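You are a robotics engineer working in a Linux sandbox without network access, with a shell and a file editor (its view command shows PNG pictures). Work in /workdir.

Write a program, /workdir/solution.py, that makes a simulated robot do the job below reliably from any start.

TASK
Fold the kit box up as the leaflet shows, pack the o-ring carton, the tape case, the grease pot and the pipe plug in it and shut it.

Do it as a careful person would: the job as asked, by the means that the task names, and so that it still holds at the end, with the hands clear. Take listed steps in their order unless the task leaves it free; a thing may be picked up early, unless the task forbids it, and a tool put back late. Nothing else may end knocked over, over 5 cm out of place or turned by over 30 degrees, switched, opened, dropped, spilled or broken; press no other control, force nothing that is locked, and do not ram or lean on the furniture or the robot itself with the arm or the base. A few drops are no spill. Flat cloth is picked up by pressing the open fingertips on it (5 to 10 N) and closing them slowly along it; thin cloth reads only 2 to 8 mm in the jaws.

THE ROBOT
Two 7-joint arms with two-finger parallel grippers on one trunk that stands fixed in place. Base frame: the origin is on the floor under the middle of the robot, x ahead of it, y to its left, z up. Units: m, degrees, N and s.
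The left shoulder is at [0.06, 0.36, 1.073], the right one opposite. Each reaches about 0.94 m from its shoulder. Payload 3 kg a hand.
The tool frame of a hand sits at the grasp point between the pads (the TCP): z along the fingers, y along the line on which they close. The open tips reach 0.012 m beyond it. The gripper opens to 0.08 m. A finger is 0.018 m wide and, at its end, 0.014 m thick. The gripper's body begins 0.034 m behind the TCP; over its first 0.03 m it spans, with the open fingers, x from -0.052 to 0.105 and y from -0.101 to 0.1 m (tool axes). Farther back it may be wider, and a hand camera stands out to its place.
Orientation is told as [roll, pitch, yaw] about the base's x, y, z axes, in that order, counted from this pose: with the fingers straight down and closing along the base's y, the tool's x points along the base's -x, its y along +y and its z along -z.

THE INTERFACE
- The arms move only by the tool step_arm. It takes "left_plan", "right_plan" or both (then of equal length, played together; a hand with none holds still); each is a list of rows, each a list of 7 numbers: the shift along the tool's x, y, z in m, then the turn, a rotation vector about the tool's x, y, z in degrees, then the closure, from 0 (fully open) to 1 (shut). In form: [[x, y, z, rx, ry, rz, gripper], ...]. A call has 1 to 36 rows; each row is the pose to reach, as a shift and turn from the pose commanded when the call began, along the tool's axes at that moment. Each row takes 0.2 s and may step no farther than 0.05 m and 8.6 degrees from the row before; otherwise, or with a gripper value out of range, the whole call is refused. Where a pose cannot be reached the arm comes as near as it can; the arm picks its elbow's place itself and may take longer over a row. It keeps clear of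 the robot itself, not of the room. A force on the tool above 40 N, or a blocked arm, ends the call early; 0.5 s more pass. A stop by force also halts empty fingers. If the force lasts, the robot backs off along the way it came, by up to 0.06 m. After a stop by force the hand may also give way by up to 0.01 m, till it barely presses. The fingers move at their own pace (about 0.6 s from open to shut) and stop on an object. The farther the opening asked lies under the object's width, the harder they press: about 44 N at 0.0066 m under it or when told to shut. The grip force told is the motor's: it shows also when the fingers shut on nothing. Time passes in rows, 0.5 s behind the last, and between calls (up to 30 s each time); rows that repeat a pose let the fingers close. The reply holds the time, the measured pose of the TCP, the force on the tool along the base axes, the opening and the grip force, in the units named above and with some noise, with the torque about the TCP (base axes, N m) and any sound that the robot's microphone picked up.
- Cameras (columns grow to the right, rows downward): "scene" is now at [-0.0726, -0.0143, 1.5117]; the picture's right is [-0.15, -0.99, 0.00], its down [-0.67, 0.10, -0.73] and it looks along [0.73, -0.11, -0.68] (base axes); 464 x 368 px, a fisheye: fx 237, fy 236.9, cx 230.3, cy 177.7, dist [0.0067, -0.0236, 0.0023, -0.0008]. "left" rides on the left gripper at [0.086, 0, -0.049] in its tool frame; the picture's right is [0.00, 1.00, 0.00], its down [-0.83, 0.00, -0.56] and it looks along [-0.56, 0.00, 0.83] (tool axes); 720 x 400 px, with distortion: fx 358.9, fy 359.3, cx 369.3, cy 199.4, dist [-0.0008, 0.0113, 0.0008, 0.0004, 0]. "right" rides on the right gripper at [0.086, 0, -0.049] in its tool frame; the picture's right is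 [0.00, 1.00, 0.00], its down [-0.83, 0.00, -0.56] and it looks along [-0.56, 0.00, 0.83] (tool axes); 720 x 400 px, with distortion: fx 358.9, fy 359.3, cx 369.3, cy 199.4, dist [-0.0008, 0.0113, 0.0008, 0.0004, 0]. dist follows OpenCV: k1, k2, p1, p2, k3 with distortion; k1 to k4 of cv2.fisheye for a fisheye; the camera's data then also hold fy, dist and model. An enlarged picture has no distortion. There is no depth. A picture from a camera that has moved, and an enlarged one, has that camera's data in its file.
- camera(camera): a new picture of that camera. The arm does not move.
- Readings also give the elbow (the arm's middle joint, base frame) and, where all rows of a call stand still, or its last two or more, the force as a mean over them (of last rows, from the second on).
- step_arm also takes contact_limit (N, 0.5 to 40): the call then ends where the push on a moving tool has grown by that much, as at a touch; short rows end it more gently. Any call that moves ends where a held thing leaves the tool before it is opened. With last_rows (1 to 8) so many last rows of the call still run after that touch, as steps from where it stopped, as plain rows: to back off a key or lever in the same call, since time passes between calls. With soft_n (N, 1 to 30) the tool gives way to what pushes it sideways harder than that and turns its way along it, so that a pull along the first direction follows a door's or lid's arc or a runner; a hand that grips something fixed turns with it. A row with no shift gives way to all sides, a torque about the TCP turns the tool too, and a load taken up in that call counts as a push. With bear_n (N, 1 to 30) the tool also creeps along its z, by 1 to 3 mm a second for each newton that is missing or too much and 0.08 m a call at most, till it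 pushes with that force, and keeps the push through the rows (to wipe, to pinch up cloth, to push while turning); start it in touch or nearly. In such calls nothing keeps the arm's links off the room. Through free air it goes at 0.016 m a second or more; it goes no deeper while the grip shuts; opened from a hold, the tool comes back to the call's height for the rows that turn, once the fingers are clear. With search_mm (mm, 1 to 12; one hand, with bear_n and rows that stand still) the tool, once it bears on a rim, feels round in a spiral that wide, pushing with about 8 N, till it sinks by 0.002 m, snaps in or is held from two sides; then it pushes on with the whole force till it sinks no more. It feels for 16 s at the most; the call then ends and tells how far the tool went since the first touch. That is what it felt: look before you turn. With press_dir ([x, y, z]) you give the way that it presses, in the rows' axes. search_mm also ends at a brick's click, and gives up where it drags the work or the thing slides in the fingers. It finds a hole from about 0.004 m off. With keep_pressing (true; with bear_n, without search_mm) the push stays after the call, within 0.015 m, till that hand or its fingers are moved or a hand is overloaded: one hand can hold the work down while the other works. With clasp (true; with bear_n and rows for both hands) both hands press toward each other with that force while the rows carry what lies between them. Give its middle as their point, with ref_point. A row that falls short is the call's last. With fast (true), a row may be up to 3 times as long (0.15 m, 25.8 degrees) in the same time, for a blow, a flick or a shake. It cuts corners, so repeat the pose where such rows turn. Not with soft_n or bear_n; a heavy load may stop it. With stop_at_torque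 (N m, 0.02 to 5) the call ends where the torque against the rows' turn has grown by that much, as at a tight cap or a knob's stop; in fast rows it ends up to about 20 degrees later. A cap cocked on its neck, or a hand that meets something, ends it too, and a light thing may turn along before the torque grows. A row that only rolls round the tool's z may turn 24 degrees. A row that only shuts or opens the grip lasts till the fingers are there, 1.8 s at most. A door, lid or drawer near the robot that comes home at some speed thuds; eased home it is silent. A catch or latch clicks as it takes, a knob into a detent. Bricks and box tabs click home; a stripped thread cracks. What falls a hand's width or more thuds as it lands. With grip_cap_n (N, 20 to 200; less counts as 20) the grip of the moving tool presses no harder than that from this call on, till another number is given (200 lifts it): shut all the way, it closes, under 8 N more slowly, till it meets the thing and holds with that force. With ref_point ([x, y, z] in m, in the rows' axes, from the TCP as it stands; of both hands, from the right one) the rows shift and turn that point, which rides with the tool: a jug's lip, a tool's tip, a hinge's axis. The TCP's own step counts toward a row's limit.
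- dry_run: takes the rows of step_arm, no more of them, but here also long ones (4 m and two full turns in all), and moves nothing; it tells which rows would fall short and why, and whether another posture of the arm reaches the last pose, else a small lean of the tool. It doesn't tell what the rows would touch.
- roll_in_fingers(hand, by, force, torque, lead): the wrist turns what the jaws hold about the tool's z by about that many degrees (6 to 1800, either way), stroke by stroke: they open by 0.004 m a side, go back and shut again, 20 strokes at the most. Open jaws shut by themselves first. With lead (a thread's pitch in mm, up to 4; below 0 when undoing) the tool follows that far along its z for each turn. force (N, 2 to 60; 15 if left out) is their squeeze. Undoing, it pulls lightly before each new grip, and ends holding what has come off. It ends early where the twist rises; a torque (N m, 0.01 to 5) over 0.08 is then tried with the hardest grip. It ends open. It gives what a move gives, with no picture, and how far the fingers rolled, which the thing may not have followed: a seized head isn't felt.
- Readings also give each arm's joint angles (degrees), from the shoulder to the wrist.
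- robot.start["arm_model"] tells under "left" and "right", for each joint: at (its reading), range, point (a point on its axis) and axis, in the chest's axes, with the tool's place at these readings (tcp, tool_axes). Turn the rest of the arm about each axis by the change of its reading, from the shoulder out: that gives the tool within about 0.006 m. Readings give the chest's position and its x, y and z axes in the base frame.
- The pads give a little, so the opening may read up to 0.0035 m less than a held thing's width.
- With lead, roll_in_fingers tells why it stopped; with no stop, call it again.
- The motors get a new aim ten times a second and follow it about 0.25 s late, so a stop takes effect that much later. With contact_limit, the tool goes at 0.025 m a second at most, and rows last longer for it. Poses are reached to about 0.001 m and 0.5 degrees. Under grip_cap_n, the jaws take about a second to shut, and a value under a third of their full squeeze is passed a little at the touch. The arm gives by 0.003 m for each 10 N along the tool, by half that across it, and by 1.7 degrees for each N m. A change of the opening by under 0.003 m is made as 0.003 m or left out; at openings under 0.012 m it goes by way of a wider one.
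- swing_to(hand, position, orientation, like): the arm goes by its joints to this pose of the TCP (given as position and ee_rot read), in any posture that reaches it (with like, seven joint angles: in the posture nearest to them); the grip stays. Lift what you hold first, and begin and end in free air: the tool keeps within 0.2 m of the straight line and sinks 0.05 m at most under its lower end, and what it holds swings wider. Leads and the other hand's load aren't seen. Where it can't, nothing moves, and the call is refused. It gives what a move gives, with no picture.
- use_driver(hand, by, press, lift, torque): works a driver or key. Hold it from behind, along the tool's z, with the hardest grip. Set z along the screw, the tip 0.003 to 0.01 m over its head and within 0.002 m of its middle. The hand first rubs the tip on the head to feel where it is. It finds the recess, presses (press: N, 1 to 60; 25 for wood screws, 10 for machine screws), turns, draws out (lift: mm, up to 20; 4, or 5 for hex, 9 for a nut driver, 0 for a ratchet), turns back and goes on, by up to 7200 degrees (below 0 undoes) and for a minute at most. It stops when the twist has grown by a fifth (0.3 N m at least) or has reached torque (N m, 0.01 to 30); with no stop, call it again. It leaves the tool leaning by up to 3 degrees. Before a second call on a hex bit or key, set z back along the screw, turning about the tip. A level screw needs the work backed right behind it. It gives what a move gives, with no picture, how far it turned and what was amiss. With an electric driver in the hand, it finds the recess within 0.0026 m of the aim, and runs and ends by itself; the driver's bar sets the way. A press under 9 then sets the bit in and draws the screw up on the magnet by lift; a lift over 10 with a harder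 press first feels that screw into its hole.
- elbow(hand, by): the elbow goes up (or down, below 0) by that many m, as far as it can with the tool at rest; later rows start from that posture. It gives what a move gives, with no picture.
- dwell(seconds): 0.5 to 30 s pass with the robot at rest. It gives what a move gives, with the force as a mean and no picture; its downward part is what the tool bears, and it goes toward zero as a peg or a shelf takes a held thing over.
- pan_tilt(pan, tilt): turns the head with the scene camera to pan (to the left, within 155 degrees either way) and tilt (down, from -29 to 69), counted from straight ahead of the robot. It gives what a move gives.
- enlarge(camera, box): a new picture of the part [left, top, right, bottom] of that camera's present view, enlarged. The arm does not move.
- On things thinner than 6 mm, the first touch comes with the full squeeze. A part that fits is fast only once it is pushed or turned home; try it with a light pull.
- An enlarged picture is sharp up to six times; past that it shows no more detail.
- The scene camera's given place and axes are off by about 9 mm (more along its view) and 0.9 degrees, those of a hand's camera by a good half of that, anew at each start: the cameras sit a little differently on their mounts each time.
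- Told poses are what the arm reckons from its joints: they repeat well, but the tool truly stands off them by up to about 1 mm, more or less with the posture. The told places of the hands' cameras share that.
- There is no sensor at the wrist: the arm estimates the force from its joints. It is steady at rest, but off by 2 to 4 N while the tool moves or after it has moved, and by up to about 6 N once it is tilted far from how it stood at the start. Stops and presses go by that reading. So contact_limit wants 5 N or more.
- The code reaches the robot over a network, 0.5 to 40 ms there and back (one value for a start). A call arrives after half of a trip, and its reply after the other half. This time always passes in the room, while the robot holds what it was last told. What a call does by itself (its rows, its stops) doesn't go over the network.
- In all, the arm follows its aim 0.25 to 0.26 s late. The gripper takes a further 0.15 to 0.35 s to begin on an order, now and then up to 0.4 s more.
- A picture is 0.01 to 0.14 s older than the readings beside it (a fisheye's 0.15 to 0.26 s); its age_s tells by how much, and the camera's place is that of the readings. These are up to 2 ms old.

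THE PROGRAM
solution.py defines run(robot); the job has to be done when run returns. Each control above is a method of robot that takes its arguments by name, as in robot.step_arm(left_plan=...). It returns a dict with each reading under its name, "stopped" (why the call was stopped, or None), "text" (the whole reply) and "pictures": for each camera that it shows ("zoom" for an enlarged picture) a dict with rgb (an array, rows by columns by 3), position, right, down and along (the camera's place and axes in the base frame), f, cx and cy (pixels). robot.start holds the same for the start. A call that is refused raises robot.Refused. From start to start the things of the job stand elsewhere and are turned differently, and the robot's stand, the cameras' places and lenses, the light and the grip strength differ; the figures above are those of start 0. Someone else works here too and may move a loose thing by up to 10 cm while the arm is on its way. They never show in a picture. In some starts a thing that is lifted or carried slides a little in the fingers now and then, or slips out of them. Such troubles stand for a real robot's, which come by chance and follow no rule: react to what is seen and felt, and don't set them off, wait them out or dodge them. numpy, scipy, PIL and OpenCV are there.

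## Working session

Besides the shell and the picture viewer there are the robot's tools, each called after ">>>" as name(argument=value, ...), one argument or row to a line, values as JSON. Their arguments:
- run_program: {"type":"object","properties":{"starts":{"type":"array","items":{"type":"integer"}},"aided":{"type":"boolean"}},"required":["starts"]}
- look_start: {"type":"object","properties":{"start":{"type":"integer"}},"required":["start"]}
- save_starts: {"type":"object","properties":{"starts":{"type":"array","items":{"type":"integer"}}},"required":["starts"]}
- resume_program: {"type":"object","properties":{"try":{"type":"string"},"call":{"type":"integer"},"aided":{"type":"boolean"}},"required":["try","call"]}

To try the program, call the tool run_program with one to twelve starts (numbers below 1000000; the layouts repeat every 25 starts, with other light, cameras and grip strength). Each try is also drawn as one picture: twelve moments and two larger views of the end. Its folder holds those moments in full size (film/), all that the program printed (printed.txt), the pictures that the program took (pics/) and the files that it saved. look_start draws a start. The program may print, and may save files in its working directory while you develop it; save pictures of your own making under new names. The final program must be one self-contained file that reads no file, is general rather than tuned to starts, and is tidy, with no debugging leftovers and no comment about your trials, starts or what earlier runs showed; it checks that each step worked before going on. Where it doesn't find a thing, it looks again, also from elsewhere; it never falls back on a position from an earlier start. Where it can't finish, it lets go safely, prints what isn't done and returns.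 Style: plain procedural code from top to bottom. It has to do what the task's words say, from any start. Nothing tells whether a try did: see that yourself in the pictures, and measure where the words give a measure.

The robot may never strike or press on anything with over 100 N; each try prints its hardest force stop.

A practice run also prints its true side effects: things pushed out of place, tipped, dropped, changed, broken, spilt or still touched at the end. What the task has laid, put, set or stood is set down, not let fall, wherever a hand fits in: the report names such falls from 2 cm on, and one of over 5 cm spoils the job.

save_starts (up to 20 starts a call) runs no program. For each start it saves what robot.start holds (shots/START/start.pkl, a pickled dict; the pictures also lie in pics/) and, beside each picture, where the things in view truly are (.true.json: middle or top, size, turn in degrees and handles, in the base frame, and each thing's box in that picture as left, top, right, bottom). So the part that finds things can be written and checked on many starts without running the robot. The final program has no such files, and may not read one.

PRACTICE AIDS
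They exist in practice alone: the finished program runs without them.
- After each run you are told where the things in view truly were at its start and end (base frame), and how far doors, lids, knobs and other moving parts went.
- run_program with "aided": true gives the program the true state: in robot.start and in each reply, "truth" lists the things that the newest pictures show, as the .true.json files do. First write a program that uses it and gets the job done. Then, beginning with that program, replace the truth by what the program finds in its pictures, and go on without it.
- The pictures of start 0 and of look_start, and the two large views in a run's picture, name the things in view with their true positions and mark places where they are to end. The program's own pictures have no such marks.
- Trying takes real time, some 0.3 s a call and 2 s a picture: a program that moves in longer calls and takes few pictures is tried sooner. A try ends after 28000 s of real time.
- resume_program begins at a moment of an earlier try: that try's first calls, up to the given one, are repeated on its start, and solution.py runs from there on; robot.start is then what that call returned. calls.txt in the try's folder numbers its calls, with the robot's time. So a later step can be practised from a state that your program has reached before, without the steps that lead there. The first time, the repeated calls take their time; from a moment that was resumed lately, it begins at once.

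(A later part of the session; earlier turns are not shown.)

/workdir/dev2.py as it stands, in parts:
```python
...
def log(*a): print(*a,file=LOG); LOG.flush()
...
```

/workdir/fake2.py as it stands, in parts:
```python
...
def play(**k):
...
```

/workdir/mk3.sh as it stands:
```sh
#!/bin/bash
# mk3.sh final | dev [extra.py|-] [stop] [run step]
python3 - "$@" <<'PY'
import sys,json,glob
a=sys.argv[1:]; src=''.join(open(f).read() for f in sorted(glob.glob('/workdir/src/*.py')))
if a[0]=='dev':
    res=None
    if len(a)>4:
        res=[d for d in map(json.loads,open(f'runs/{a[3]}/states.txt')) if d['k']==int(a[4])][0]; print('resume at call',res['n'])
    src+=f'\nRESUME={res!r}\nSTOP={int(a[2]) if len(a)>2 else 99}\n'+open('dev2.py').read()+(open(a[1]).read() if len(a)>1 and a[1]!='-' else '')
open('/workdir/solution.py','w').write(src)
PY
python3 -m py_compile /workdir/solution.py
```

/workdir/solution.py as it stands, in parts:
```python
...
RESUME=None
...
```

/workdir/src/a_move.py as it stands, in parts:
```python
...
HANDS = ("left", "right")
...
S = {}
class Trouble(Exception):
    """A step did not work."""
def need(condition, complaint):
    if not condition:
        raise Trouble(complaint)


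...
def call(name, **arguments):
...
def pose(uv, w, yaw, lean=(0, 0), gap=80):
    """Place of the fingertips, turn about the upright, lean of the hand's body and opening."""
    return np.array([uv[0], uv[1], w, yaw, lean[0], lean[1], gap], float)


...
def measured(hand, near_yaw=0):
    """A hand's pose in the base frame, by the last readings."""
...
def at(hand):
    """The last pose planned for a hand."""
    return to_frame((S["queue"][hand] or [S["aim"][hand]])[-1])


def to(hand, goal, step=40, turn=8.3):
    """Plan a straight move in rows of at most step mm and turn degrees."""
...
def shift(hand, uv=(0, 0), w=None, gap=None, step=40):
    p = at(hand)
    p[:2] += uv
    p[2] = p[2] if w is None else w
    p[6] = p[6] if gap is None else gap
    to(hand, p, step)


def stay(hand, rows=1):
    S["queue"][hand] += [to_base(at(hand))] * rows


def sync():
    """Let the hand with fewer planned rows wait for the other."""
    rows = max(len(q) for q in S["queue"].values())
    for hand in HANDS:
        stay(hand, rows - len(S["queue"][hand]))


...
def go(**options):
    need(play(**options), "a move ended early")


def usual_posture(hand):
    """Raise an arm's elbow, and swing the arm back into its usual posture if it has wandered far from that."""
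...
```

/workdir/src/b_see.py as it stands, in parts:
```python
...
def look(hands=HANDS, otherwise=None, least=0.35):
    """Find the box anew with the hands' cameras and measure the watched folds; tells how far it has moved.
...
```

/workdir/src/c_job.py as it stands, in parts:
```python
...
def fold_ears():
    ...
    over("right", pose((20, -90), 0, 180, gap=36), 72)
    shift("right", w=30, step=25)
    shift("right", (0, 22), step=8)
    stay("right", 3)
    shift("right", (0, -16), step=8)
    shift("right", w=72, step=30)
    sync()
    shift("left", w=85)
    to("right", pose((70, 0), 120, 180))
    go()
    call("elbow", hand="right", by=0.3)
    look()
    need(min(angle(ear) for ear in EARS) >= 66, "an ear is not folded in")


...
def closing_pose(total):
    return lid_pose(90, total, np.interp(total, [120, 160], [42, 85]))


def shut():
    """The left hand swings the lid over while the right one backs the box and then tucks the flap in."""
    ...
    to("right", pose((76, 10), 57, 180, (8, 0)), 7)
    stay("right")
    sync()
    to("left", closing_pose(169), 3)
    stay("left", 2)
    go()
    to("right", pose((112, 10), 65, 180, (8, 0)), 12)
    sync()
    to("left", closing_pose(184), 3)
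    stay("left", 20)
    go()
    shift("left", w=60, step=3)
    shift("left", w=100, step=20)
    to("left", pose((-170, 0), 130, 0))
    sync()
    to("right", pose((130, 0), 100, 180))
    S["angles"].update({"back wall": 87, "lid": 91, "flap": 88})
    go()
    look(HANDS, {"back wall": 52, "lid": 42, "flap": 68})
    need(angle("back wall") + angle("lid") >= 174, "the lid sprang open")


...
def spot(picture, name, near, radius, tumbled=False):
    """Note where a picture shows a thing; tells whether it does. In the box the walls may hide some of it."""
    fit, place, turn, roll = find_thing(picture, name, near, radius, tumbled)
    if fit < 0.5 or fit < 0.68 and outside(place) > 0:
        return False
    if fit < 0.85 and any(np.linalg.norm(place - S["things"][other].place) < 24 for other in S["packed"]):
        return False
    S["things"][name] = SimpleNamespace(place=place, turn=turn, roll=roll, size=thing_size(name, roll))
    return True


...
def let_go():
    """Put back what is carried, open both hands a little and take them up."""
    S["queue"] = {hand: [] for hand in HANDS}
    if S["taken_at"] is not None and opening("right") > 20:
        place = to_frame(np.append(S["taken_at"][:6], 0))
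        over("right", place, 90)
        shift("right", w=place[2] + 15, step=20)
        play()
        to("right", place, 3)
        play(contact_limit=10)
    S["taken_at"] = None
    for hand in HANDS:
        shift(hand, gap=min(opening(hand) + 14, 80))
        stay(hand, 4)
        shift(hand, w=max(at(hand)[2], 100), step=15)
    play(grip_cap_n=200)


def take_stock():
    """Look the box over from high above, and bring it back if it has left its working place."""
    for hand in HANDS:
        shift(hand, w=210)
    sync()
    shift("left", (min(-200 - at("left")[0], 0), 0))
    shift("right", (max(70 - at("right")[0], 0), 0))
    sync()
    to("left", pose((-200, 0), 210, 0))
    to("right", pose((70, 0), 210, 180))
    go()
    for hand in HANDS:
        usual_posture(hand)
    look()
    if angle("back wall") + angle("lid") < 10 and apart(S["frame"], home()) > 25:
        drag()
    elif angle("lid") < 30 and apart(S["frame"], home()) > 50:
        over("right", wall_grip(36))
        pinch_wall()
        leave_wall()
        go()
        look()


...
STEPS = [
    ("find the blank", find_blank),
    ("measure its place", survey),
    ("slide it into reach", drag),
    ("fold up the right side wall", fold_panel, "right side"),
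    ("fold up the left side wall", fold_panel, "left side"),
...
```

```bash
cd /workdir; cat src/b_see.py
```

```text
# ---------------------------------------------------------------- the shape of the box

def both_sides(half):
    return half + [(u, -v) for u, v in half[::-1]]


def blank():
    """The flat blank: each panel's parent, a point of its crease, the way away from the crease, and its outline."""
    panels = {
        "floor": (None, (-76.5, 0), (1, 0), both_sides([(-76.5, 86.5), (76.5, 86.5)])),
        "front wall": ("floor", (76.5, 0), (1, 0), both_sides([(76.5, 88), (124.9, 88)])),
        "wall top": ("front wall", (124.9, 0), (1, 0), both_sides([(124.9, 84), (131.6, 84)])),
        "inner wall": ("wall top", (131.6, 0), (1, 0), both_sides([(131.6, 83.8), (177.2, 81.3)])),
        "back wall": ("floor", (-76.5, 0), (-1, 0), both_sides([(-124.5, 86.5), (-76.5, 86.5)])),
        "lid": ("back wall", (-124.5, 0), (-1, 0), both_sides([(-267.5, 82.6), (-124.5, 82.6)])),
        "flap": ("lid", (-267.5, 0), (-1, 0), both_sides([(-307, 66.2), (-267.5, 77.5)])),
    }
    for side, sign in (("right", 1), ("left", -1)):
        for name, parent, crease, out, outline in (
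            ("side", "floor", (0, 86.5), (0, 1), [(-73.2, 86.5), (-73.2, 134.3), (73.2, 134.3), (73.2, 86.5)]),
            ("front ear", side + " side", (73.2, 0), (1, 0),
             [(73.2, 89.5), (73.2, 132.5), (113.3, 132.5), (133, 122.8), (133, 89.5)]),
            ("back ear", side + " side", (-73.2, 0), (-1, 0),
             [(-128.2, 89.5), (-128.2, 122.4), (-108, 132.5), (-73.2, 132.5), (-73.2, 89.5)]),
            ("wing", "lid", (0, 82), (0, 1),
             [(-260.6, 82), (-244.7, 122), (-174, 122), (-158, 113.7), (-144, 104.2), (-133.6, 93.6), (-130, 82)]),
            ("tab", "inner wall", (177.2, 0), (1, 0), [(177.2, 29), (177.2, 64.5), (180.2, 63.5), (180.2, 30)]),
        ):
            mirror = np.array([1, sign])
            panels[f"{side} {name}"] = (parent, mirror * crease, mirror * out, (mirror * outline)[::sign])
    return panels


def within(outline, points):
    corners = np.array(outline, float)
    along = np.roll(corners, -1, 0) - corners
    off = points[:, None, :2] - corners
    return (along[:, 0] * off[..., 1] - along[:, 1] * off[..., 0] <= 0).all(1)


def rim_points():
    """Points along the rims of all panels and of the floor's slots: their panel's number, place and outward
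    direction, and for those on a crease the number of the panel that turns about it (else -1)."""
    outlines = [panel[3] for panel in PANELS.values()]
    slots = [[(68, v), (72.3, v), (72.3, v + 37), (68, v + 37)] for v in (29, -66)]
    rows = []
    for k, outline in [*enumerate(outlines), *[(0, slot) for slot in slots]]:
        corners = np.array(outline, float)
        for a, b in zip(corners, np.roll(corners, -1, 0)):
            length = np.linalg.norm(b - a)
            count = int(length / 4) if length > 8 else 0
            rows += [[k, *a + (b - a) * (i + 0.5) / count, 0, *turned((b - a) / length, 90), 0] for i in range(count)]
    rows = np.array(rows)
    owner, place, outward = rows[:, 0].astype(int), rows[:, 1:4], rows[:, 4:]
    joints = [np.where(within(outline, place + 0.2 * outward) & (owner != k), np.maximum(owner, k), -1)
              for k, outline in enumerate(outlines)]
    return owner, place, outward, np.max(joints, 0)


PANELS = blank()
OWNER, EDGE, OUTWARD, JOINT = rim_points()


def spin(axis, a):
    x, y, z = axis
    cross = np.array([[0, -z, y], [z, 0, -x], [-y, x, 0]])
    return np.eye(3) + sin(a) * cross + (1 - cos(a)) * cross @ cross


def placed(frame, angles):
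    """Turn and shift of each panel, from the flat blank's middle plane to the room."""
    places = {None: (spin((0, 0, 1), frame[2]), np.array([frame[0], frame[1], TABLE + 1.5]))}
    for name, (parent, crease, out, _) in PANELS.items():
        turn, origin = places[parent]
        own = turn @ spin((out[1], -out[0], 0), angles.get(name, 0))
        places[name] = (own, origin + (turn - own)[:, :2] @ crease)
    return np.array([places[n][0] for n in PANELS]), np.array([places[n][1] for n in PANELS])


def apart(frame, other):
    """How far the blank's ends move between two of its places."""
    return max(np.linalg.norm(frame[:2] + turned((u, 0), frame[2]) - other[:2] - turned((u, 0), other[2]))
               for u in (-267, 130))


# ---------------------------------------------------------------- pictures

def camera_place(picture):
    """Place and axes of a picture's camera, corrected for the way it sits on its mount."""
    mount = S["mount"][picture["camera"]]
    axes = np.array([picture["right"], picture["down"], picture["along"]]).T
    skew = Rotation.from_rotvec(mount[3:], degrees=True).as_matrix()
    return picture["position"] * 1000 + axes @ mount[:3], axes @ skew


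def project(picture, points):
    """Pixels of points in the room; those out of sight come to lie far outside."""
    origin, axes = camera_place(picture)
    x, y, z = np.moveaxis((points - origin) @ axes, -1, 0)
    k = picture.get("dist", np.zeros(5))
    if picture.get("model") == "fisheye":
        r = np.hypot(x, y) + 1e-9
        a = np.arctan2(r, z)
        scale = a * np.polyval([*k[::-1], 1], a * a) / r
        x, y = x * scale, y * scale
    else:
        x, y = x / np.maximum(z, 1e-3), y / np.maximum(z, 1e-3)
        r = np.minimum(x * x + y * y, 3)
        scale = np.polyval([k[4], k[1], k[0], 1], r) + 2 * (k[2] * y + k[3] * x) * (r < 3)
        x, y = x * scale + k[3] * r, y * scale + k[2] * r
    return np.stack([picture["f"] * x + picture["cx"], picture.get("fy", picture["f"]) * y + picture["cy"]], -1)


def on_level(picture, pixel, height):
    """The point at this height over the table that a pixel of a hand's camera shows."""
    origin, axes = camera_place(picture)
    ray = axes @ [(pixel[0] - picture["cx"]) / picture["f"], (pixel[1] - picture["cy"]) / picture["f"], 1]
    return (origin + ray * (TABLE + height - origin[2]) / min(ray[2], -1e-3))[:2]


def sample(image, pixels):
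    """Values of a one-channel image at these pixels, nan outside it."""
    return map_coordinates(image, [pixels[..., 1], pixels[..., 0]], order=1, cval=np.nan)


def top_view(picture, layer, xs, ys, height):
    """One of a picture's layers as seen from above, on a level plane at this height over the table."""
    x, y = np.meshgrid(xs, ys, indexing="ij")
    return sample(picture[layer], project(picture, np.dstack([x, y, np.full(x.shape, TABLE + height)])))


def develop(picture):
    """Add layers to a picture: its true colours, their brightness and brownness, where they are the card's, and where
    they are lost in glare."""
    white = S["white"][picture["camera"]]
    rgb = cv2.GaussianBlur(picture["rgb"].astype(np.float32), (0, 0), 0.8)
    glare = (rgb.max(-1) > 245) & (rgb.min(-1) > 205)
    rgb = np.minimum(rgb / white, 250 / white.max())
    r, g, b = np.moveaxis(rgb, -1, 0)
    tint = np.log((r + 2) / (b + 2))
    hue_fits = (tint < 0.85) & (abs(np.log((r + 2) / (g + 2)) - 0.4 * tint) < 0.1)
    card = np.clip((tint - 0.17) / 0.15, 0, 1) * hue_fits
    picture.update(colour=rgb, light=np.log(g + 10), brown=r - b, card=card, glare=glare)
    return picture


def balance(pictures):
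    """Take each camera's colour cast from the palest things that it shows in these pictures."""
    for camera in {p["camera"] for p in pictures}:
        pixels = np.concatenate([p["rgb"][::4, ::4].reshape(-1, 3) for p in pictures if p["camera"] == camera])
        pixels = pixels[pixels.max(1) < 250].astype(float)
        white = np.median(pixels[pixels.min(1) >= np.percentile(pixels.min(1), 90)], 0)
        S["white"][camera] = white / white[1]
    return [develop(p) for p in pictures]


def photo(camera):
    return develop(dict(call("camera", camera=camera)["pictures"][camera], camera=camera))


# ---------------------------------------------------------------- finding the box

def edge_points(picture, frame, angles, chosen):
    """The chosen rim points in the room, on the face that the camera sees, their outward and their face's directions."""
    turns, origins = placed(frame, angles)
    turn = turns[OWNER[chosen]]
    points = np.einsum("nij,nj->ni", turn, EDGE[chosen]) + origins[OWNER[chosen]]
    outward, face = np.einsum("nij,nj->ni", turn, OUTWARD[chosen]), turn[:, :, 2]
    facing = np.sign(np.sum((camera_place(picture)[0] - points) * face, 1))
    facing *= 1 - 1.5 * np.maximum(outward[:, 2], 0) * (JOINT[chosen] < 0)
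    return points + 1.5 * facing[:, None] * face, outward, face


def edges_in_view(picture, frame, angles, chosen, outline):
    """Those of the chosen rim points that no panel hides (with outline: and that have no card behind them),
    with their pixels, their normals in the picture and the pixels to a mm."""
    points, outward, face = edge_points(picture, frame, angles, chosen)
    eye = camera_place(picture)[0]
    pixels = project(picture, points)
    along = project(picture, points + np.cross(face, outward)) - pixels
    normals = turned(along, 90) / np.maximum(np.linalg.norm(along, axis=1, keepdims=True), 1e-9)
    across = np.sum((project(picture, points + outward) - pixels) * normals, 1)
    scale = picture["f"] / np.linalg.norm(points - eye, axis=1)
    size = np.array(picture["rgb"].shape[1::-1])
    seen = (abs(across) > 0.15 * scale) & (pixels > 3).all(1) & (pixels < size - 4).all(1)
    beyond = points + outward * (2 * scale / np.maximum(abs(across), 0.15 * scale))[:, None]
    for k, (turn, origin, panel) in enumerate(zip(*placed(frame, angles), PANELS.values())):
        start = (eye - origin) @ turn
        for ends, anywhere in ((points - outward, False), (beyond, True))[:1 + outline]:
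            ends = (ends - origin) @ turn
            through = start + (ends - start) * (start[2] / (start[2] - ends[:, 2:] + 1e-9))
            seen &= ~((anywhere | (start[2] * ends[:, 2] < 0)) & (OWNER[chosen] != k) & within(panel[3], through))
    return chosen[seen], pixels[seen], (normals * np.sign(across)[:, None])[seen], scale[seen]


def edge_drop(picture, pixels, normals, offsets):
    """How fully (0 to 1) and how steeply the card's colour ends at these offsets (px) from edge points."""
    places = pixels[:, None] + offsets[..., None] * normals[:, None]
    deep, inner, near, outer = (sample(picture["brown"], places + step * normals[:, None]) for step in (-4.5, -3, -1.2, 1.2))
    on_card = sample(picture["card"], places - 3 * normals[:, None]) > 0.5
    return np.nan_to_num((near - outer) / (np.fmax.reduce([deep, inner, near]) + 3) * on_card), np.nan_to_num(near - outer)


def match_edges(picture, frame, angles, reach):
    """The rim points that the picture shows within reach (mm) of where they should be: their numbers, pixels,
    normals and scales, and how many were looked for."""
    chosen, pixels, normals, scale = edges_in_view(picture, frame, angles, np.arange(len(EDGE)), True)
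    offsets = np.linspace(-1, 1, 41) * (reach * scale[:, None] + 1)
    drop, slope = edge_drop(picture, pixels, normals, offsets)
    peak = (drop[:, 1:-1] > 0.25) & (slope[:, 1:-1] >= slope[:, :-2]) & (slope[:, 1:-1] >= slope[:, 2:])
    best = np.argmax(peak * drop[:, 1:-1] * (1 - 0.5 * abs(np.linspace(-1, 1, 39))), 1) + 1
    rows = np.arange(len(chosen))
    a, b, c = (slope[rows, best + i] for i in (-1, 0, 1))
    offset = offsets[rows, best] + (offsets[:, 1] - offsets[:, 0]) * (a - c) / np.minimum(2 * (a - 2 * b + c), -1e-6)
    found = peak.any(1)
    return chosen[found], (pixels + offset[:, None] * normals)[found], normals[found], scale[found], len(chosen)


def misfit(pictures, matches, frame, angles):
    """How far (mm) the matched edges lie from the model's."""
    return np.concatenate([
        np.sum((project(p, edge_points(p, frame, angles, chosen)[0]) - pixels) * normals, 1) / scale
        for p, (chosen, pixels, normals, scale, _) in zip(pictures, matches)])


def support(pictures, frame, angles):
    """The share of the box's outline that the pictures show where it should be."""
    matches = [match_edges(p, frame, angles, 2) for p in pictures]
    return np.sum(abs(misfit(pictures, matches, frame, angles)) < 1.2) / (sum(m[4] for m in matches) + 10)


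def unpack(x, angles, loose, mounts):
    """Split the numbers of a fit into the box's place, its angles and the cameras' mounts."""
    S["mount"].update(zip(mounts, x[3 + len(loose):].reshape(-1, 6)))
    return x[:3], {**angles, **dict(zip(loose, x[3:]))}


def fit_box(pictures, frame, angles, mounts=(), reaches=(8, 5, 3, 2, 2)):
    """Fit the box's place, with some play in its folds, and the named cameras' mounts to the edges in the pictures.
    Gives the place and its support."""
    loose = [name for name in angles if abs(angles[name]) > 4]
    model = (angles, loose, mounts)
    prior = np.r_[frame, [angles[name] for name in loose], np.zeros(6 * len(mounts))]
    doubt = np.r_[10, 10, 4, [2 if name in ("front wall", "wall top", "inner wall") else 6 for name in loose],
                  [3, 3, 6, 0.4, 0.4, 0.4] * len(mounts)]
    x = prior
    for reach in reaches:
        matches = [match_edges(p, *unpack(x, *model), reach) for p in pictures]
        error = misfit(pictures, matches, *unpack(x, *model))
        slopes = np.array([misfit(pictures, matches, *unpack(x + 0.01 * axis, *model)) - error
                           for axis in np.eye(len(x))]).T / 0.01
        step = np.zeros(len(x))
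        for _ in range(6):
            weight = 0.3 / (1 + ((error + slopes @ step) / (reach / 4)) ** 2)
            normal = slopes.T @ (weight[:, None] * slopes) + np.diag(doubt ** -2.0)
            step = -np.linalg.solve(normal, slopes.T @ (weight * error) + (x - prior) / doubt ** 2)
        x = x + step
    return x[:3], support(pictures, *unpack(x, *model))


def edge_contrast(picture, pixels, normals):
    """How clearly (0 to 1) the picture shows an edge with card inside it at these points."""
    steps = []
    for way in (normals, turned(normals, 90)):
        values = sample(picture["light"], pixels[:, None] + np.arange(-3, 3.1)[:, None] * way[:, None])
        steps.append(np.nan_to_num(abs(values[:, 2:] - values[:, :-2]).max(1)))
    shade = np.clip((steps[0] - steps[1] / 2) / 0.15, 0, 1) * (sample(picture["card"], pixels - 4 * normals) > 0.5)
    drop = np.clip(edge_drop(picture, pixels, normals, np.array([[-1.5, 0, 1.5]]))[0].max(1) / 0.4, 0, 1)
    return np.maximum(shade, drop)


def scan_angle(pictures, frame, angles, name, low, high):
    """The angle at which a panel's edges, with those of the panels beyond it, show best, and how well.
    Where two angles look much alike, the one near the expected angle is taken."""
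    names, moving = list(PANELS), [name]
    for other in names:
        if PANELS[other][0] in moving and "ear" not in other:
            moving.append(other)
    folded = [k for k, other in enumerate(names) if other != name and angles.get(other, 0) > 45]
    chosen = np.flatnonzero(np.isin(OWNER, [names.index(n) for n in moving]) & np.isin(JOINT, [-1] + folded))
    tried, scores = np.arange(low, high + 1, 2), []
    for a in tried:
        views = [edges_in_view(p, frame, {**angles, name: a}, chosen, False) for p in pictures]
        scores.append(sum(np.sum(edge_contrast(p, *view[1:3]) - 0.3) for p, view in zip(pictures, views)))
    best = np.argmax(scores * np.where(abs(tried - angles.get(name, 0)) < 16, 1.25, 1))
    return int(tried[best]), scores[best] / len(chosen)


def search_box(pictures, angles, middle, radius, turns):
    """The place near middle where the box's shape best covers what is card in the pictures, and how well."""
    cell, margin = 6, 60
    n = int(radius / cell)
    steps = np.arange(-n - margin, n + margin + 1) * cell
    maps = [sum(np.nan_to_num(2 * top_view(p, "card", middle[0] + steps, middle[1] + steps, 2 + 16 * level) - 1)
                for p in pictures) for level in range(9)]
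    turn, origin = placed((0, 0, 0), angles)
    best = (None, -np.inf)
    for a in turns:
        score = np.zeros((2 * n + 1, 2 * n + 1))
        for offset, weight in ((-8, 1.3), (8, -1)):
            points = (np.einsum("nij,nj->ni", turn[OWNER], EDGE + offset * OUTWARD) + origin[OWNER])[::2]
            levels = np.clip(np.round((points[:, 2] - TABLE) / 16), 0, 8).astype(int)
            for level, (i, j) in zip(levels, np.round(turned(points[:, :2], a) / cell).astype(int) + margin):
                score += weight * maps[level][i:i + 2 * n + 1, j:j + 2 * n + 1] / len(points)
        i, j = np.unravel_index(np.argmax(score), score.shape)
        if score[i, j] > best[1]:
            best = (np.array([middle[0] + (i - n) * cell, middle[1] + (j - n) * cell, a]), score[i, j])
    return best


def search_nearby(pictures, angles):
    return search_box(pictures, angles, S["frame"][:2], 132, S["frame"][2] + np.arange(-32, 33, 4))[0]


def judge(pictures, guess):
    """From a guess of the box's place: its place, the support of that, and its angles with the watched ones measured."""
    angles = dict(S["angles"])
    frame, share = fit_box(pictures, guess, angles)
    for name, low, high in S["watched"]:
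        angle, score = scan_angle(pictures, frame, angles, name, low, high)
        if score > (0.15 if angles.get("lid", 0) > 80 else 0.2):
            angles[name] = angle
    if S["watched"]:
        frame, share = fit_box(pictures, frame, angles)
    return frame, share, angles


def look(hands=HANDS, otherwise=None, least=0.35):
    """Find the box anew with the hands' cameras and measure the watched folds; tells how far it has moved.
    Otherwise gives the angles that the folds have if they have sprung back; its outline has to match those less."""
    pictures = [photo(hand) for hand in hands]
    frame, share, angles = judge(pictures, S["frame"])
    guess = search_nearby(pictures, angles)
    if apart(guess, frame) > 12:
        other = judge(pictures, guess)
        if other[1] > share + 0.15:
            frame, share, angles = other
    if otherwise and share < max(0.45, fit_box(pictures, frame, {**angles, **otherwise})[1]):
        S["angles"].update(otherwise)
        raise Trouble("the box does not have the shape it should")
    need(share > least, "the box is not seen where it was")
    moved = apart(frame, S["frame"])
    S["frame"], S["angles"] = frame, angles
    return moved


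def corner_at(pictures, middle, a):
    """For a table that is turned by a: how clearly a corner shows behind middle and to its right, and where.
    A stretch of edge that should be in view and is not counts against it."""
    along, across = np.arange(-560, 500, 3.0), np.arange(-330, 330, 3.0)
    flat = turned(np.stack(np.meshgrid(along, across, indexing="ij"), -1), a) + middle
    steps = np.zeros((2, len(along), len(across)))
    for p in pictures:
        pixels = project(p, np.dstack([flat, np.full(flat.shape[:2], TABLE)]))
        pale, card = sample(p["pale"], pixels), sample(p["card"], pixels)
        for axis in (0, 1):
            inner, outer = np.roll(pale, -1, axis), np.roll(pale, 1, axis)
            edge = np.clip((inner - outer - 0.05) / 0.25, 0, 1) * (inner > -0.4)
            bare = np.maximum(np.roll(card, 2, axis), np.roll(card, -2, axis)) < 0.8
            steps[axis] += np.nan_to_num((edge - 0.2) * bare)
    near = np.maximum(np.cumsum(steps[0, :, ::-1], 1)[:, ::-1], 0)
    side = np.maximum(np.cumsum(steps[1, ::-1], 0)[::-1], 0)
    score = cv2.GaussianBlur(np.sqrt(near * side) + (near + side) / 4, (3, 3), 0)
    score = score[2:np.searchsorted(along, -200), 2:np.searchsorted(across, -50)]
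    i, j = np.unravel_index(np.argmax(score), score.shape)
    return score[i, j], *middle + turned((along[i + 2], across[j + 2]), a), a


def find_corner(pictures, frame):
    """The table's corner behind the blank, with the direction of the edge that runs along it, and how clear it is."""
    for p in pictures:
        r, g, b = np.moveaxis(p["colour"] + 5, -1, 0)
        p["pale"] = np.log(g / np.percentile(np.min(p["colour"], -1), 97)) - 2 * abs(np.log(r / b))
    rough = max(corner_at(pictures, frame[:2], a) for a in frame[2] + np.arange(-42, 43, 2))
    score, *corner = max(corner_at(pictures, frame[:2], a) for a in rough[3] + np.arange(-1.5, 1.6, 0.5))
    return np.array(corner), score


# ---------------------------------------------------------------- finding the things

# Length, width and height of each thing, and its place in the box.
THINGS = {"o-ring carton": (56, 38, 22, (23, 27)), "tape case": (52, 52, 20, (-27, -28)),
          "grease pot": (36, 36, 22, (-38, 37)), "pipe plug": (32, 32, 23, (34, -39))}


def find_tray(picture):
    """The middle of the greenest patch of the table within the arms' reach."""
    r, g, b = np.moveaxis(np.log(picture["colour"] + 3), -1, 0)
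    picture["green"] = 1.0 * ((g - r > 0.25) & (g - b > 0.1))
    xs, ys = np.arange(300, 1100, 5.0), np.arange(-800, 400, 5.0)
    green = cv2.blur(np.nan_to_num(top_view(picture, "green", xs, ys, 5)), (31, 31))
    i, j = np.unravel_index(np.argmax(green), green.shape)
    return np.array([xs[i], ys[j]]) if green[i, j] > 0.1 else None


def colour_masks(picture, name):
    """Where a picture has a thing's colour, by a looser and a stricter measure, and with glare counted in."""
    r, g, b = np.moveaxis(np.log(picture["colour"] + 3), -1, 0)
    if name == "pipe plug":
        grey = (abs(r - g) < 0.17) & (abs(b - g) < 0.2) & (r - b < 0.2)
        return [grey & (g < np.percentile(g, 97) - darker) for darker in (0.55, 1.1)] + [grey]
    if name == "grease pot":
        masks = [(r > g - 0.08) & (g - b - 1.5 * abs(r - g) > yellow) for yellow in (0.17, 0.5)]
    elif name == "tape case":
        masks = [(r - g > pink) & (b - g > (r - g) / 2 - 0.15) for pink in (0.05, 0.17)]
    else:
        masks = [(b - r > blue) & (b - g > 0.4 * blue) for blue in (0.2, 0.45)]
    return masks + [masks[0] | picture["glare"]]


def blobs(picture, name):
    """Convex outlines of the patches of a thing's colour that lie wholly in the picture, and not down by the fingers."""
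    rows, columns = picture["rgb"].shape[:2]
    found = []
    for mask in colour_masks(picture, name):
        mask = cv2.morphologyEx(mask.astype(np.uint8), cv2.MORPH_OPEN, np.ones((3, 3)))
        mask = cv2.morphologyEx(mask, cv2.MORPH_CLOSE, np.ones((5, 5)))
        for contour in cv2.findContours(mask, cv2.RETR_LIST, cv2.CHAIN_APPROX_SIMPLE)[0]:
            left, top, across, down = cv2.boundingRect(contour)
            blob = cv2.convexHull(contour).astype(np.float32)
            area = cv2.contourArea(blob)
            filled = -cv2.contourArea(contour, True) > 0.5 * area
            in_view = min(left, top, columns - left - across, rows - top - down) >= 2 and top + down / 2 < 0.82 * rows
            if area > 200 and filled and in_view:
                found.append(blob)
    return found


def thing_size(name, roll):
    """Length, width and height of a thing that lies rolled about its length."""
    length, width, height, _ = THINGS[name]
    return (length, height, width) if roll == 90 else (length, width, height)


def thing_shape(name, roll, turn, view):
    """Points that span the coloured part of a thing, as far as it shows from the direction view."""
    length, width, height, _ = THINGS[name]
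    ring = np.array([turned((width / 2, 0), a) for a in range(0, 360, 15)])
    if length > width:
        ring = np.array([(1, 1), (1, -1), (-1, -1), (-1, 1)]) * (length / 2, width / 2)
    layers = {"grease pot": [(1, 14.5), (1, height)], "pipe plug": [(1, 0), (1, 12), (0.65, height)]}
    points = np.concatenate([np.c_[ring * size, np.full(len(ring), w - height / 2)]
                             for size, w in layers.get(name, [(1, 0), (1, height)])])
    axes = spin((0, 0, 1), turn) @ spin((1, 0, 0), roll)
    middle, view = axes @ points.mean(0), view @ axes / np.linalg.norm(view)
    if name == "grease pot" and view[2] < 0:
        points = points[points[:, :2] @ view[:2] >= 0]
    return points @ axes.T + (-middle[0], -middle[1], TABLE + 3.5 + thing_size(name, roll)[2] / 2)


def middle_of(contour):
    moments = cv2.moments(contour)
    return np.array([moments["m10"], moments["m01"]]) / max(moments["m00"], 1e-9)


def find_thing(picture, name, near, radius, tumbled):
    """The best match for a thing within radius of near: how well its outline fits (0 to 1), its place, turn and roll."""
    ways = [(turn, 0) for turn in range(0, 180 if name == "o-ring carton" else 1, 2)]
    if tumbled:
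        ways += [(0, 180)] + [(turn, 90) for turn in range(0, 360, 6) if thing_size(name, 90)[2] < 40]
    best = (0, None, 0, 0)
    for blob in blobs(picture, name):
        seen = on_level(picture, middle_of(blob), 16)
        if np.linalg.norm(seen - near) > radius:
            continue
        for turn, roll in ways:
            shape = thing_shape(name, roll, turn, camera_place(picture)[0] - (*seen, TABLE + 16))
            place = seen.copy()
            for _ in range(3):
                outline = cv2.convexHull(project(picture, shape + (*place, 0)).astype(np.float32))
                place += seen - on_level(picture, middle_of(outline), 16)
            shared = cv2.intersectConvexConvex(blob, outline)[0]
            fit = shared / (cv2.contourArea(blob) + cv2.contourArea(outline) - shared) - 0.04 * (roll > 0)
            if fit > best[0]:
                best = (fit, place, turn, roll)
    return best
```

```bash
cd /workdir; python3 - <<'E'
import re
p='src/c_job.py'; s=open(p).read()
def rep(a,b):
    global s
    assert s.count(a)==1,(a,s.count(a)); s=s.replace(a,b)
rep('''    to("right", pose((70, 0), 120, 180))
    go()
    need(look(["right"]) < 20, "the box has moved")
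''','''    to("right", pose((70, 0), 120, 180))
    go()
    usual_posture("right")
    need(look(["right"]) < 20, "the box has moved")
''')
rep('''    to("left", closing_pose(184), 3)
    stay("left", 20)
    go()
    shift("left", w=60, step=3)
    shift("left", w=100, step=20)
    to("left", pose((-170, 0), 130, 0))
    sync()
    to("right", pose((130, 0), 100, 180))
    S["angles"]''','''    to("right", pose((130, 0), 100, 180), 15)
    to("left", closing_pose(184), 3)
    stay("left", 12)
    go()
    call("elbow", hand="right", by=0.3)
    shift("left", w=60, step=3)
    shift("left", w=100, step=20)
    to("left", pose((-170, 0), 130, 0))
    S["angles"]''')
rep('''    for hand in HANDS:
        shift(hand, w=210)
    sync()
''','''    for hand in HANDS:
        call("elbow", hand=hand, by=0.3)
        shift(hand, w=210)
    sync()
''')
rep('''    if fit < 0.85 and any(np.linalg.norm(place - S["things"][other].place) < 24 for other in S["packed"]):
''','''    if fit < 0.85 and any(np.linalg.norm(place - thing.place) < 24 for other, thing in S["things"].items() if other != name):
''')
open(p,'w').write(s)
E
cat > x6.py <<'E'

_p6=persist
def persist(step,*a):
    if step is shut and not D.get('x6'):
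        D['x6']=1
        S.update(pickle.loads(base64.b64decode(RESUME['S']))); D['n']=RESUME['n']; D['resumed']=1
        S['aim']={h:measured(h,S['aim'][h][3]) for h in HANDS}
        if XMODE:
            S["angles"].update({"back wall": 87, "lid": 91, "flap": 88}); S["watched"] = [("back wall", 30, 100), ("lid", 0, 100)]
            log('q',S['reply']['left_joint angles'],S['reply']['right_joint angles'])
            def bad():
                if S['attempt']==0: raise Trouble('x')
                shut()
            STEPS[15]=('shut the lid',bad)
            return _p6(bad)
        return _p6(step,*a)
    if step is shut: return _p6(step,*a)
E
echo "XMODE=1" > x6a.py; cat x6.py >> x6a.py; echo "XMODE=0" > x6b.py; cat x6.py >> x6b.py; ./mk3.sh dev x6a.py 99 068_start406 15; sed -n 152,162p runs/067_start406/calls.txt
```

```text
resume at call 154
152 359.1 s step_arm
153 360.5 s step_arm
154 360.5 s camera
155 361.5 s step_arm
156 361.5 s camera
157 368.7 s step_arm
158 375.2 s step_arm
159 382.1 s step_arm
160 384.2 s step_arm
161 385.9 s step_arm
162 387.5 s step_arm
```

>>> resume_program(
  try="067_start406",
  call=160,
  aided=true,
)

```text
start 406: the program ran to its end; ended at 403 s after 17 calls; force stops 0; side effects: none; picture: runs/069_start406/film.png
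truly, at the start (base frame, m): kit box middle [0.605, -0.089, 0.761], turned 50.0 degrees; o-ring carton middle [0.85, -0.279, 0.775], turned -43.0 degrees; kit box inside top [0.604, -0.087, 0.763], turned 50.0 degrees; tape case middle [0.917, -0.344, 0.774], turned -43.0 degrees; grease pot middle [0.793, -0.341, 0.775], turned -43.0 degrees; pipe plug middle [0.861, -0.404, 0.775], turned -28.0 degrees; kit box lid middle [0.454, 0.037, 0.761], turned to -0.0 degrees (shut 90.0, open 0.0); kit box right lid wing middle [0.516, 0.116, 0.761], turned to 0.0 degrees (shut 90.0, open 0.0); kit box lid flap middle [0.384, 0.095, 0.761], turned to 0.0 degrees (shut 90.0, open 0.0); kit box back wall middle [0.528, -0.024, 0.761], turned to 0.0 degrees (shut 90.0, open 0.0); kit box right back ear middle [0.599, 0.06, 0.761], turned to -0.0 degrees (shut 90.0, open 0.0); kit box left lid wing middle [0.388, -0.038, 0.761], turned to 0.0 degrees (shut 90.0, open 0.0); kit box left back ear middle [0.458, -0.109, 0.761], turned to -0.0 degrees (shut 90.0, open 0.0); kit box right side middle [0.676, -0.003, 0.761], turned to -0.0 degrees (shut 90.0, open 0.0); clear check valve middle [0.724, 0.158, 0.791], turned 21.0 degrees; inlet union nut middle [0.702, 0.215, 0.791], turned -159.0 degrees
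truly, at the end (base frame, m): kit box middle [0.617, -0.137, 0.761], turned 45.0 degrees; o-ring carton middle [0.655, -0.135, 0.774], turned -46.0 degrees; kit box inside top [0.616, -0.136, 0.763], turned 45.0 degrees; tape case middle [0.579, -0.142, 0.773], turned -79.0 degrees; grease pot middle [0.619, -0.085, 0.774], turned -81.0 degrees; pipe plug middle [0.616, -0.191, 0.774], turned -61.0 degrees; kit box left lid wing middle [0.559, -0.191, 0.795], turned to 96.4 degrees (shut 90.0, open 0.0); kit box wall top middle [0.67, -0.189, 0.81], turned to 90.0 degrees (shut 90.0, open 0.0); kit box left side middle [0.557, -0.198, 0.786], turned to 90.2 degrees (shut 90.0, open 0.0); kit box lid middle [0.612, -0.132, 0.813], turned to 90.1 degrees (shut 90.0, open 0.0); kit box lid flap middle [0.664, -0.183, 0.797], turned to 89.0 degrees (shut 90.0, open 0.0); kit box left back ear middle [0.523, -0.127, 0.785], turned to 89.4 degrees (shut 90.0, open 0.0); kit box front wall middle [0.672, -0.191, 0.786], turned to 89.4 degrees (shut 90.0, open 0.0); kit box inner wall middle [0.667, -0.186, 0.786], turned to 89.2 degrees (shut 90.0, open 0.0); kit box left front ear middle [0.629, -0.229, 0.785], turned to 89.6 degrees (shut 90.0, open 0.0); kit box right front ear middle [0.71, -0.148, 0.786], turned to 89.6 degrees (shut 90.0, open 0.0)
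truly, parts that move: kit box lid turns from 90 (shut) to 0 (open) degrees: -0 at the start, -0 to 92.1 on the way, 90.1 at the end; kit box right lid wing turns from 90 (shut) to 0 (open) degrees: 0 at the start, 0 to 164.3 on the way, 94 at the end; kit box lid flap turns from 90 (shut) to 0 (open) degrees: 0 at the start, 0 to 95.6 on the way, 89 at the end; kit box back wall turns from 90 (shut) to 0 (open) degrees: 0 at the start, -0.9 to 90.5 on the way, 90.5 at the end; kit box right back ear turns from 90 (shut) to 0 (open) degrees: -0 at the start, -28.4 to 85.3 on the way, 85.2 at the end; kit box left lid wing turns from 90 (shut) to 0 (open) degrees: 0 at the start, 0 to 165.9 on the way, 96.4 at the end; kit box left back ear turns from 90 (shut) to 0 (open) degrees: -0 at the start, -32.6 to 90.1 on the way, 89.4 at the end; kit box right side turns from 90 (shut) to 0 (open) degrees: -0 at the start, -0 to 143.5 on the way, 89.2 at the end
Stopped, since a move ended early. Not done: shut the lid.
```

```bash
cd /workdir; cat runs/069_start406/log.txt | cut -c1-260
```

```text
q [35.5, 43.5, 16.3, 94.0, -25.1, 27.5, 21.0] [33.9, 42.2, -25.8, 96.1, 30.3, 53.0, -141.1]
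== 15 @154 shut the lid
TROUBLE 154 x
#155 t=386 L[2.2 -112 87] F[-1 -1 0] g79.8 q[36, 44, 16, 94, -25, 28, 21] R[115 8.1 77] F[2 1 1] g80.0 q[34, 41, -26, 96, 30, 54, -141] | flap=89 FW=89 IW=89 LBE=89 LFE=90 LS=90 LW=96 lid=90 RFE=90 WT=90 box[3.5 -2.2 0.4]
   ! left hand out of reach, approached as far as the arm can: row 6 (row 6: the arm would meet the other arm; short by 0.013 m and 0.0 degrees)
#158 t=389 L[1.9 -111 154] F[-0 0 -2] g79.8 q[45, 36, 6, 95, -10, 32, 11] R[114 7.3 177] F[2 0 1] g80.0 q[28, 30, -19, 95, 18, 62, -134] |  box[3.5 -2.2 0.4]
   ! left hand out of reach, approached as far as the arm can: row 3 (row 3: the arm would meet the other arm; short by 0.026 m and 0.0 degrees)
TROUBLE 158 a move ended early
#159 t=391 L[1.9 -111 153] F[-0 0 -2] g79.8 q[45, 36, 6, 95, -10, 32, 11] R[114 7.4 177] F[2 0 1] g80.0 q[28, 30, -19, 95, 18, 62, -134] |  box[3.5 -2.2 0.4]
#162 t=393 L[1.9 -112 192] F[-0 0 0] g79.8 q[44, 32, 7, 95, -9, 36, 10] R[115 8.2 210] F[1 2 0] g80.0 q[28, 28, -20, 94, 17, 65, -132] |  box[3.5 -2.2 0.4]
   ! left hand out of reach, approached as far as the arm can: row 2 (row 2: the arm would meet the other arm; short by 0.018 m and 0.0 degrees)
TROUBLE 162 a move ended early
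#163 t=395 L[2.0 -112 192] F[-0 0 0] g79.8 q[44, 32, 7, 95, -9, 36, 11] R[115 8.2 210] F[1 2 0] g80.0 q[28, 28, -20, 94, 17, 65, -132] |  box[3.5 -2.2 0.4]
#166 t=397 L[2.1 -112 192] F[-0 0 0] g79.8 q[44, 32, 7, 95, -9, 36, 11] R[115 8.2 210] F[1 2 0] g80.0 q[28, 28, -20, 94, 17, 65, -132] |  box[3.5 -2.2 0.4]
   ! left hand out of reach, approached as far as the arm can: row 1 (row 1: the arm would meet the other arm; short by 0.018 m and 0.0 degrees)
TROUBLE 166 a move ended early
#167 t=399 L[2.0 -112 192] F[-0 0 0] g79.8 q[44, 32, 7, 95, -9, 36, 11] R[115 8.2 210] F[1 2 0] g80.0 q[28, 28, -20, 94, 17, 65, -132] |  box[3.5 -2.2 0.4]
#170 t=402 L[2.0 -112 192] F[-0 0 0] g79.8 q[44, 32, 7, 95, -9, 36, 11] R[115 8.2 210] F[1 2 0] g80.0 q[28, 28, -20, 94, 17, 65, -132] |  box[3.5 -2.2 0.4]
   ! left hand out of reach, approached as far as the arm can: row 1 (row 1: the arm would meet the other arm; short by 0.018 m and 0.0 degrees)
TROUBLE 170 a move ended early
#171 t=403 L[2.1 -112 192] F[-0 0 0] g79.8 q[44, 32, 7, 95, -9, 36, 11] R[115 8.2 210] F[1 2 0] g80.0 q[28, 28, -20, 94, 17, 65, -132] |  box[3.5 -2.2 0.4]
real 14
```

```bash
cd /workdir; python3 - <<'E'
p='src/c_job.py'; s=open(p).read()
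def rep(a,b):
    global s
    assert s.count(a)==1,(a,s.count(a)); s=s.replace(a,b)
rep('''    to("right", pose((130, 0), 100, 180), 15)
    to("left", closing_pose(184), 3)
    stay("left", 12)
    go()
    call("elbow", hand="right", by=0.3)
    shift("left", w=60, step=3)
    shift("left", w=100, step=20)
    to("left", pose((-170, 0), 130, 0))
    S["angles"]''','''    to("right", pose((160, 10), 100, 180, (8, 0)), 15)
    to("left", closing_pose(184), 3)
    stay("left", 20)
    go()
    shift("left", w=60, step=3)
    shift("left", (-60, 0), 85, step=20)
    to("left", pose((-170, 0), 130, 0))
    sync()
    to("right", pose((130, 0), 100, 180))
    S["angles"]''')
rep('''    for hand in HANDS:
        call("elbow", hand=hand, by=0.3)
        shift(hand, w=210)
    sync()
    shift("left", (min(-200 - at("left")[0], 0), 0))
    shift("right", (max(70 - at("right")[0], 0), 0))
    sync()
''','''    for hand in HANDS:
        shift(hand, w=210)
    play()
    for hand, u in (("right", 190), ("left", -200)):
        shift(hand, w=210)
        shift(hand, (u - at(hand)[0], 0))
        play()
''')
rep('''    """Look the box over from high above, and bring it back if it has left its working place."""''',
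'''    """Look the box over from high above, and bring it back if it has left its working place.
    The hands draw apart one at a time, since the left wrist may lie under the right forearm."""''')
open(p,'w').write(s)
E
./mk3.sh dev x6a.py 99 068_start406 15
```

```text
resume at call 154
```

>>> resume_program(
  try="067_start406",
  call=160,
  aided=true,
)

```text
start 406: the program ran to its end; ended at 426 s after 19 calls; force stops 0; side effects: none; picture: runs/070_start406/film.png
truly, at the start (base frame, m): kit box middle [0.605, -0.089, 0.761], turned 50.0 degrees; o-ring carton middle [0.85, -0.279, 0.775], turned -43.0 degrees; kit box inside top [0.604, -0.087, 0.763], turned 50.0 degrees; tape case middle [0.917, -0.344, 0.774], turned -43.0 degrees; grease pot middle [0.793, -0.341, 0.775], turned -43.0 degrees; pipe plug middle [0.861, -0.404, 0.775], turned -28.0 degrees; kit box lid middle [0.454, 0.037, 0.761], turned to -0.0 degrees (shut 90.0, open 0.0); kit box right lid wing middle [0.516, 0.116, 0.761], turned to 0.0 degrees (shut 90.0, open 0.0); kit box lid flap middle [0.384, 0.095, 0.761], turned to 0.0 degrees (shut 90.0, open 0.0); kit box back wall middle [0.528, -0.024, 0.761], turned to 0.0 degrees (shut 90.0, open 0.0); kit box right back ear middle [0.599, 0.06, 0.761], turned to -0.0 degrees (shut 90.0, open 0.0); kit box left lid wing middle [0.388, -0.038, 0.761], turned to 0.0 degrees (shut 90.0, open 0.0); kit box left back ear middle [0.458, -0.109, 0.761], turned to -0.0 degrees (shut 90.0, open 0.0); kit box right side middle [0.676, -0.003, 0.761], turned to -0.0 degrees (shut 90.0, open 0.0); clear check valve middle [0.724, 0.158, 0.791], turned 21.0 degrees; inlet union nut middle [0.702, 0.215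, 0.791], turned -159.0 degrees
truly, at the end (base frame, m): kit box middle [0.617, -0.137, 0.761], turned 45.0 degrees; kit box wall top middle [0.669, -0.189, 0.81], turned to 90.0 degrees (shut 90.0, open 0.0); kit box front wall middle [0.672, -0.191, 0.786], turned to 89.4 degrees (shut 90.0, open 0.0); kit box lid flap middle [0.663, -0.183, 0.787], turned to 86.1 degrees (shut 90.0, open 0.0); kit box back wall middle [0.562, -0.082, 0.786], turned to 87.5 degrees (shut 90.0, open 0.0); kit box lid middle [0.612, -0.132, 0.808], turned to 93.6 degrees (shut 90.0, open 0.0); kit box left lid wing middle [0.558, -0.19, 0.79], turned to 96.3 degrees (shut 90.0, open 0.0); kit box right lid wing middle [0.671, -0.076, 0.79], turned to 93.9 degrees (shut 90.0, open 0.0); kit box left side middle [0.556, -0.198, 0.786], turned to 90.2 degrees (shut 90.0, open 0.0); kit box right side middle [0.678, -0.075, 0.786], turned to 89.6 degrees (shut 90.0, open 0.0); green goods tray middle [0.855, -0.341, 0.766], turned -43.0 degrees; blue parts tray middle [0.948, -0.148, 0.77], turned -43.0 degrees; outlet tailpiece middle [0.753, 0.084, 0.791], turned -159.0 degrees; outlet union nut middle [0.746, 0.101, 0.791], turned 21.0 degrees; clear check valve middle [0.724, 0.158, 0.791], turned 21.0 degrees; inlet union nut middle [0.702, 0.215, 0.791], turned -159.0 degrees
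truly, parts that move: kit box lid turns from 90 (shut) to 0 (open) degrees: -0 at the start, -0 to 93.6 on the way, 93.6 at the end; kit box right lid wing turns from 90 (shut) to 0 (open) degrees: 0 at the start, 0 to 94 on the way, 93.9 at the end; kit box lid flap turns from 90 (shut) to 0 (open) degrees: 0 at the start, 0 to 89 on the way, 86.1 at the end; kit box back wall turns from 90 (shut) to 0 (open) degrees: 0 at the start, 0 to 90.2 on the way, 87.5 at the end; kit box right back ear turns from 90 (shut) to 0 (open) degrees: -0 at the start, -0 to -0 on the way, -0 at the end; kit box left lid wing turns from 90 (shut) to 0 (open) degrees: 0 at the start, 0 to 96.4 on the way, 96.3 at the end; kit box left back ear turns from 90 (shut) to 0 (open) degrees: -0 at the start, -0 to 89.4 on the way, 89.4 at the end; kit box right side turns from 90 (shut) to 0 (open) degrees: -0 at the start, -0 to 89.6 on the way, 89.6 at the end
The box is folded, packed and shut.
```

```bash
cd /workdir; cat runs/070_start406/log.txt | cut -c1-260
```

```text
q [35.5, 43.5, 16.3, 94.0, -25.1, 27.5, 21.0] [33.9, 42.2, -25.8, 96.1, 30.3, 53.0, -141.1]
== 15 @154 shut the lid
TROUBLE 154 x
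#155 t=386 L[2.2 -112 87] F[-1 -1 0] g79.8 q[36, 44, 16, 94, -25, 28, 21] R[115 8.1 77] F[2 1 1] g80.0 q[34, 41, -26, 96, 30, 54, -141] | BW=87 FW=89 IW=89 LBE=89 LS=90 LW=96 lid=90 RS=90 WT=90 box[3.5 -2.2 0.4]
   ! left hand out of reach, approached as far as the arm can: row 6 (row 6: the arm would meet the other arm; short by 0.013 m and 0.0 degrees)
#156 t=389 L[2.5 -112 153] F[-0 -0 -0] g79.8 q[100, 61, -66, 90, 68, 53, -29] R[114 7.6 176] F[3 0 0] g80.0 q[37, 33, -31, 95, 25, 63, -138] |  box[3.5 -2.2 0.4]
   ! left hand out of reach, approached as far as the arm can: row 3 (row 3: the arm would meet the other arm; short by 0.026 m and 0.0 degrees)
#157 t=390 R[190 8.0 211] F[1 1 -1] g80.0 q[28, 39, -30, 79, 25, 73, -140] |  box[3.5 -2.2 0.4]
#158 t=393 L[-201 -112 209] F[1 -1 2] g79.8 q[98, 0, -46, 140, -6, 23, 12] |  box[3.5 -2.2 0.4]
#159 t=394 L[-201 0.2 210] F[-4 -1 2] g79.8 q[92, 9, -53, 126, 10, 49, -12] R[71 0.2 211] F[2 -0 1] g80.0 q[47, 23, -34, 106, 16, 56, -128] |  box[3.5 -2.2 0.4]
   look@164 moved [2.7 -3.9 0.7] sup 0.69 BW=86(0.6) lid=92(0.5) err [-1.8 -0.5 0.3] home 4
#165 t=401 R[70 0.2 120] F[2 1 -0] g80.0 q[31, 28, -16, 109, 11, 45, -126] | flap=89 RW=94 box[0.9 1.6 -0.3]
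   look@167 moved [-0.1 0.8 -0.0] sup 0.85 BW=86(0.3) lid=92(0.3) err [-1.3 0.0 0.3] home 4
#168 t=410 L[-6.0 -111 77] F[-3 -1 1] g79.8 q[44, 43, 7, 96, -14, 24, 15] R[88 -109 39] F[2 1 0] g80.0 q[15, 31, -11, 115, 27, 51, -150] |  box[0.9 0.9 -0.3]
#169 t=415 L[-1.9 -112 65] F[0 -0 1] g79.8 q[44, 45, 7, 94, -14, 24, 15] R[76 10.3 58] F[3 0 1] g80.0 q[33, 39, -20, 101, 27, 49, -138] |  box[0.9 0.9 -0.3]
#170 t=422 L[1.0 -111 50] F[-1 3 13] g80.0 q[45, 47, 6, 93, -15, 23, 16] R[159 10.2 100] F[2 1 -1] g80.0 q[25, 42, -21, 88, 24, 59, -140] | BW=90 lid=92 box[0.9 0.9 -0.3]
#171 t=426 L[-169 -0.3 130] F[-1 -1 2] g79.8 q[29, 18, 12, 122, -6, 40, 0] R[131 -0.3 100] F[2 1 0] g80.0 q[34, 37, -26, 100, 21, 48, -137] | BW=88 flap=86 box[0.9 0.9 -0.3]
   look@173 moved [-0.4 0.3 -0.2] sup 0.63 BW=90(0.3) lid=90(0.2) err [-1.4 0.6 0.1] home 3
real 45
```

```bash
cd /workdir; ./mk3.sh dev; cp -r src keep/src_071
```

```text
(no output)
```

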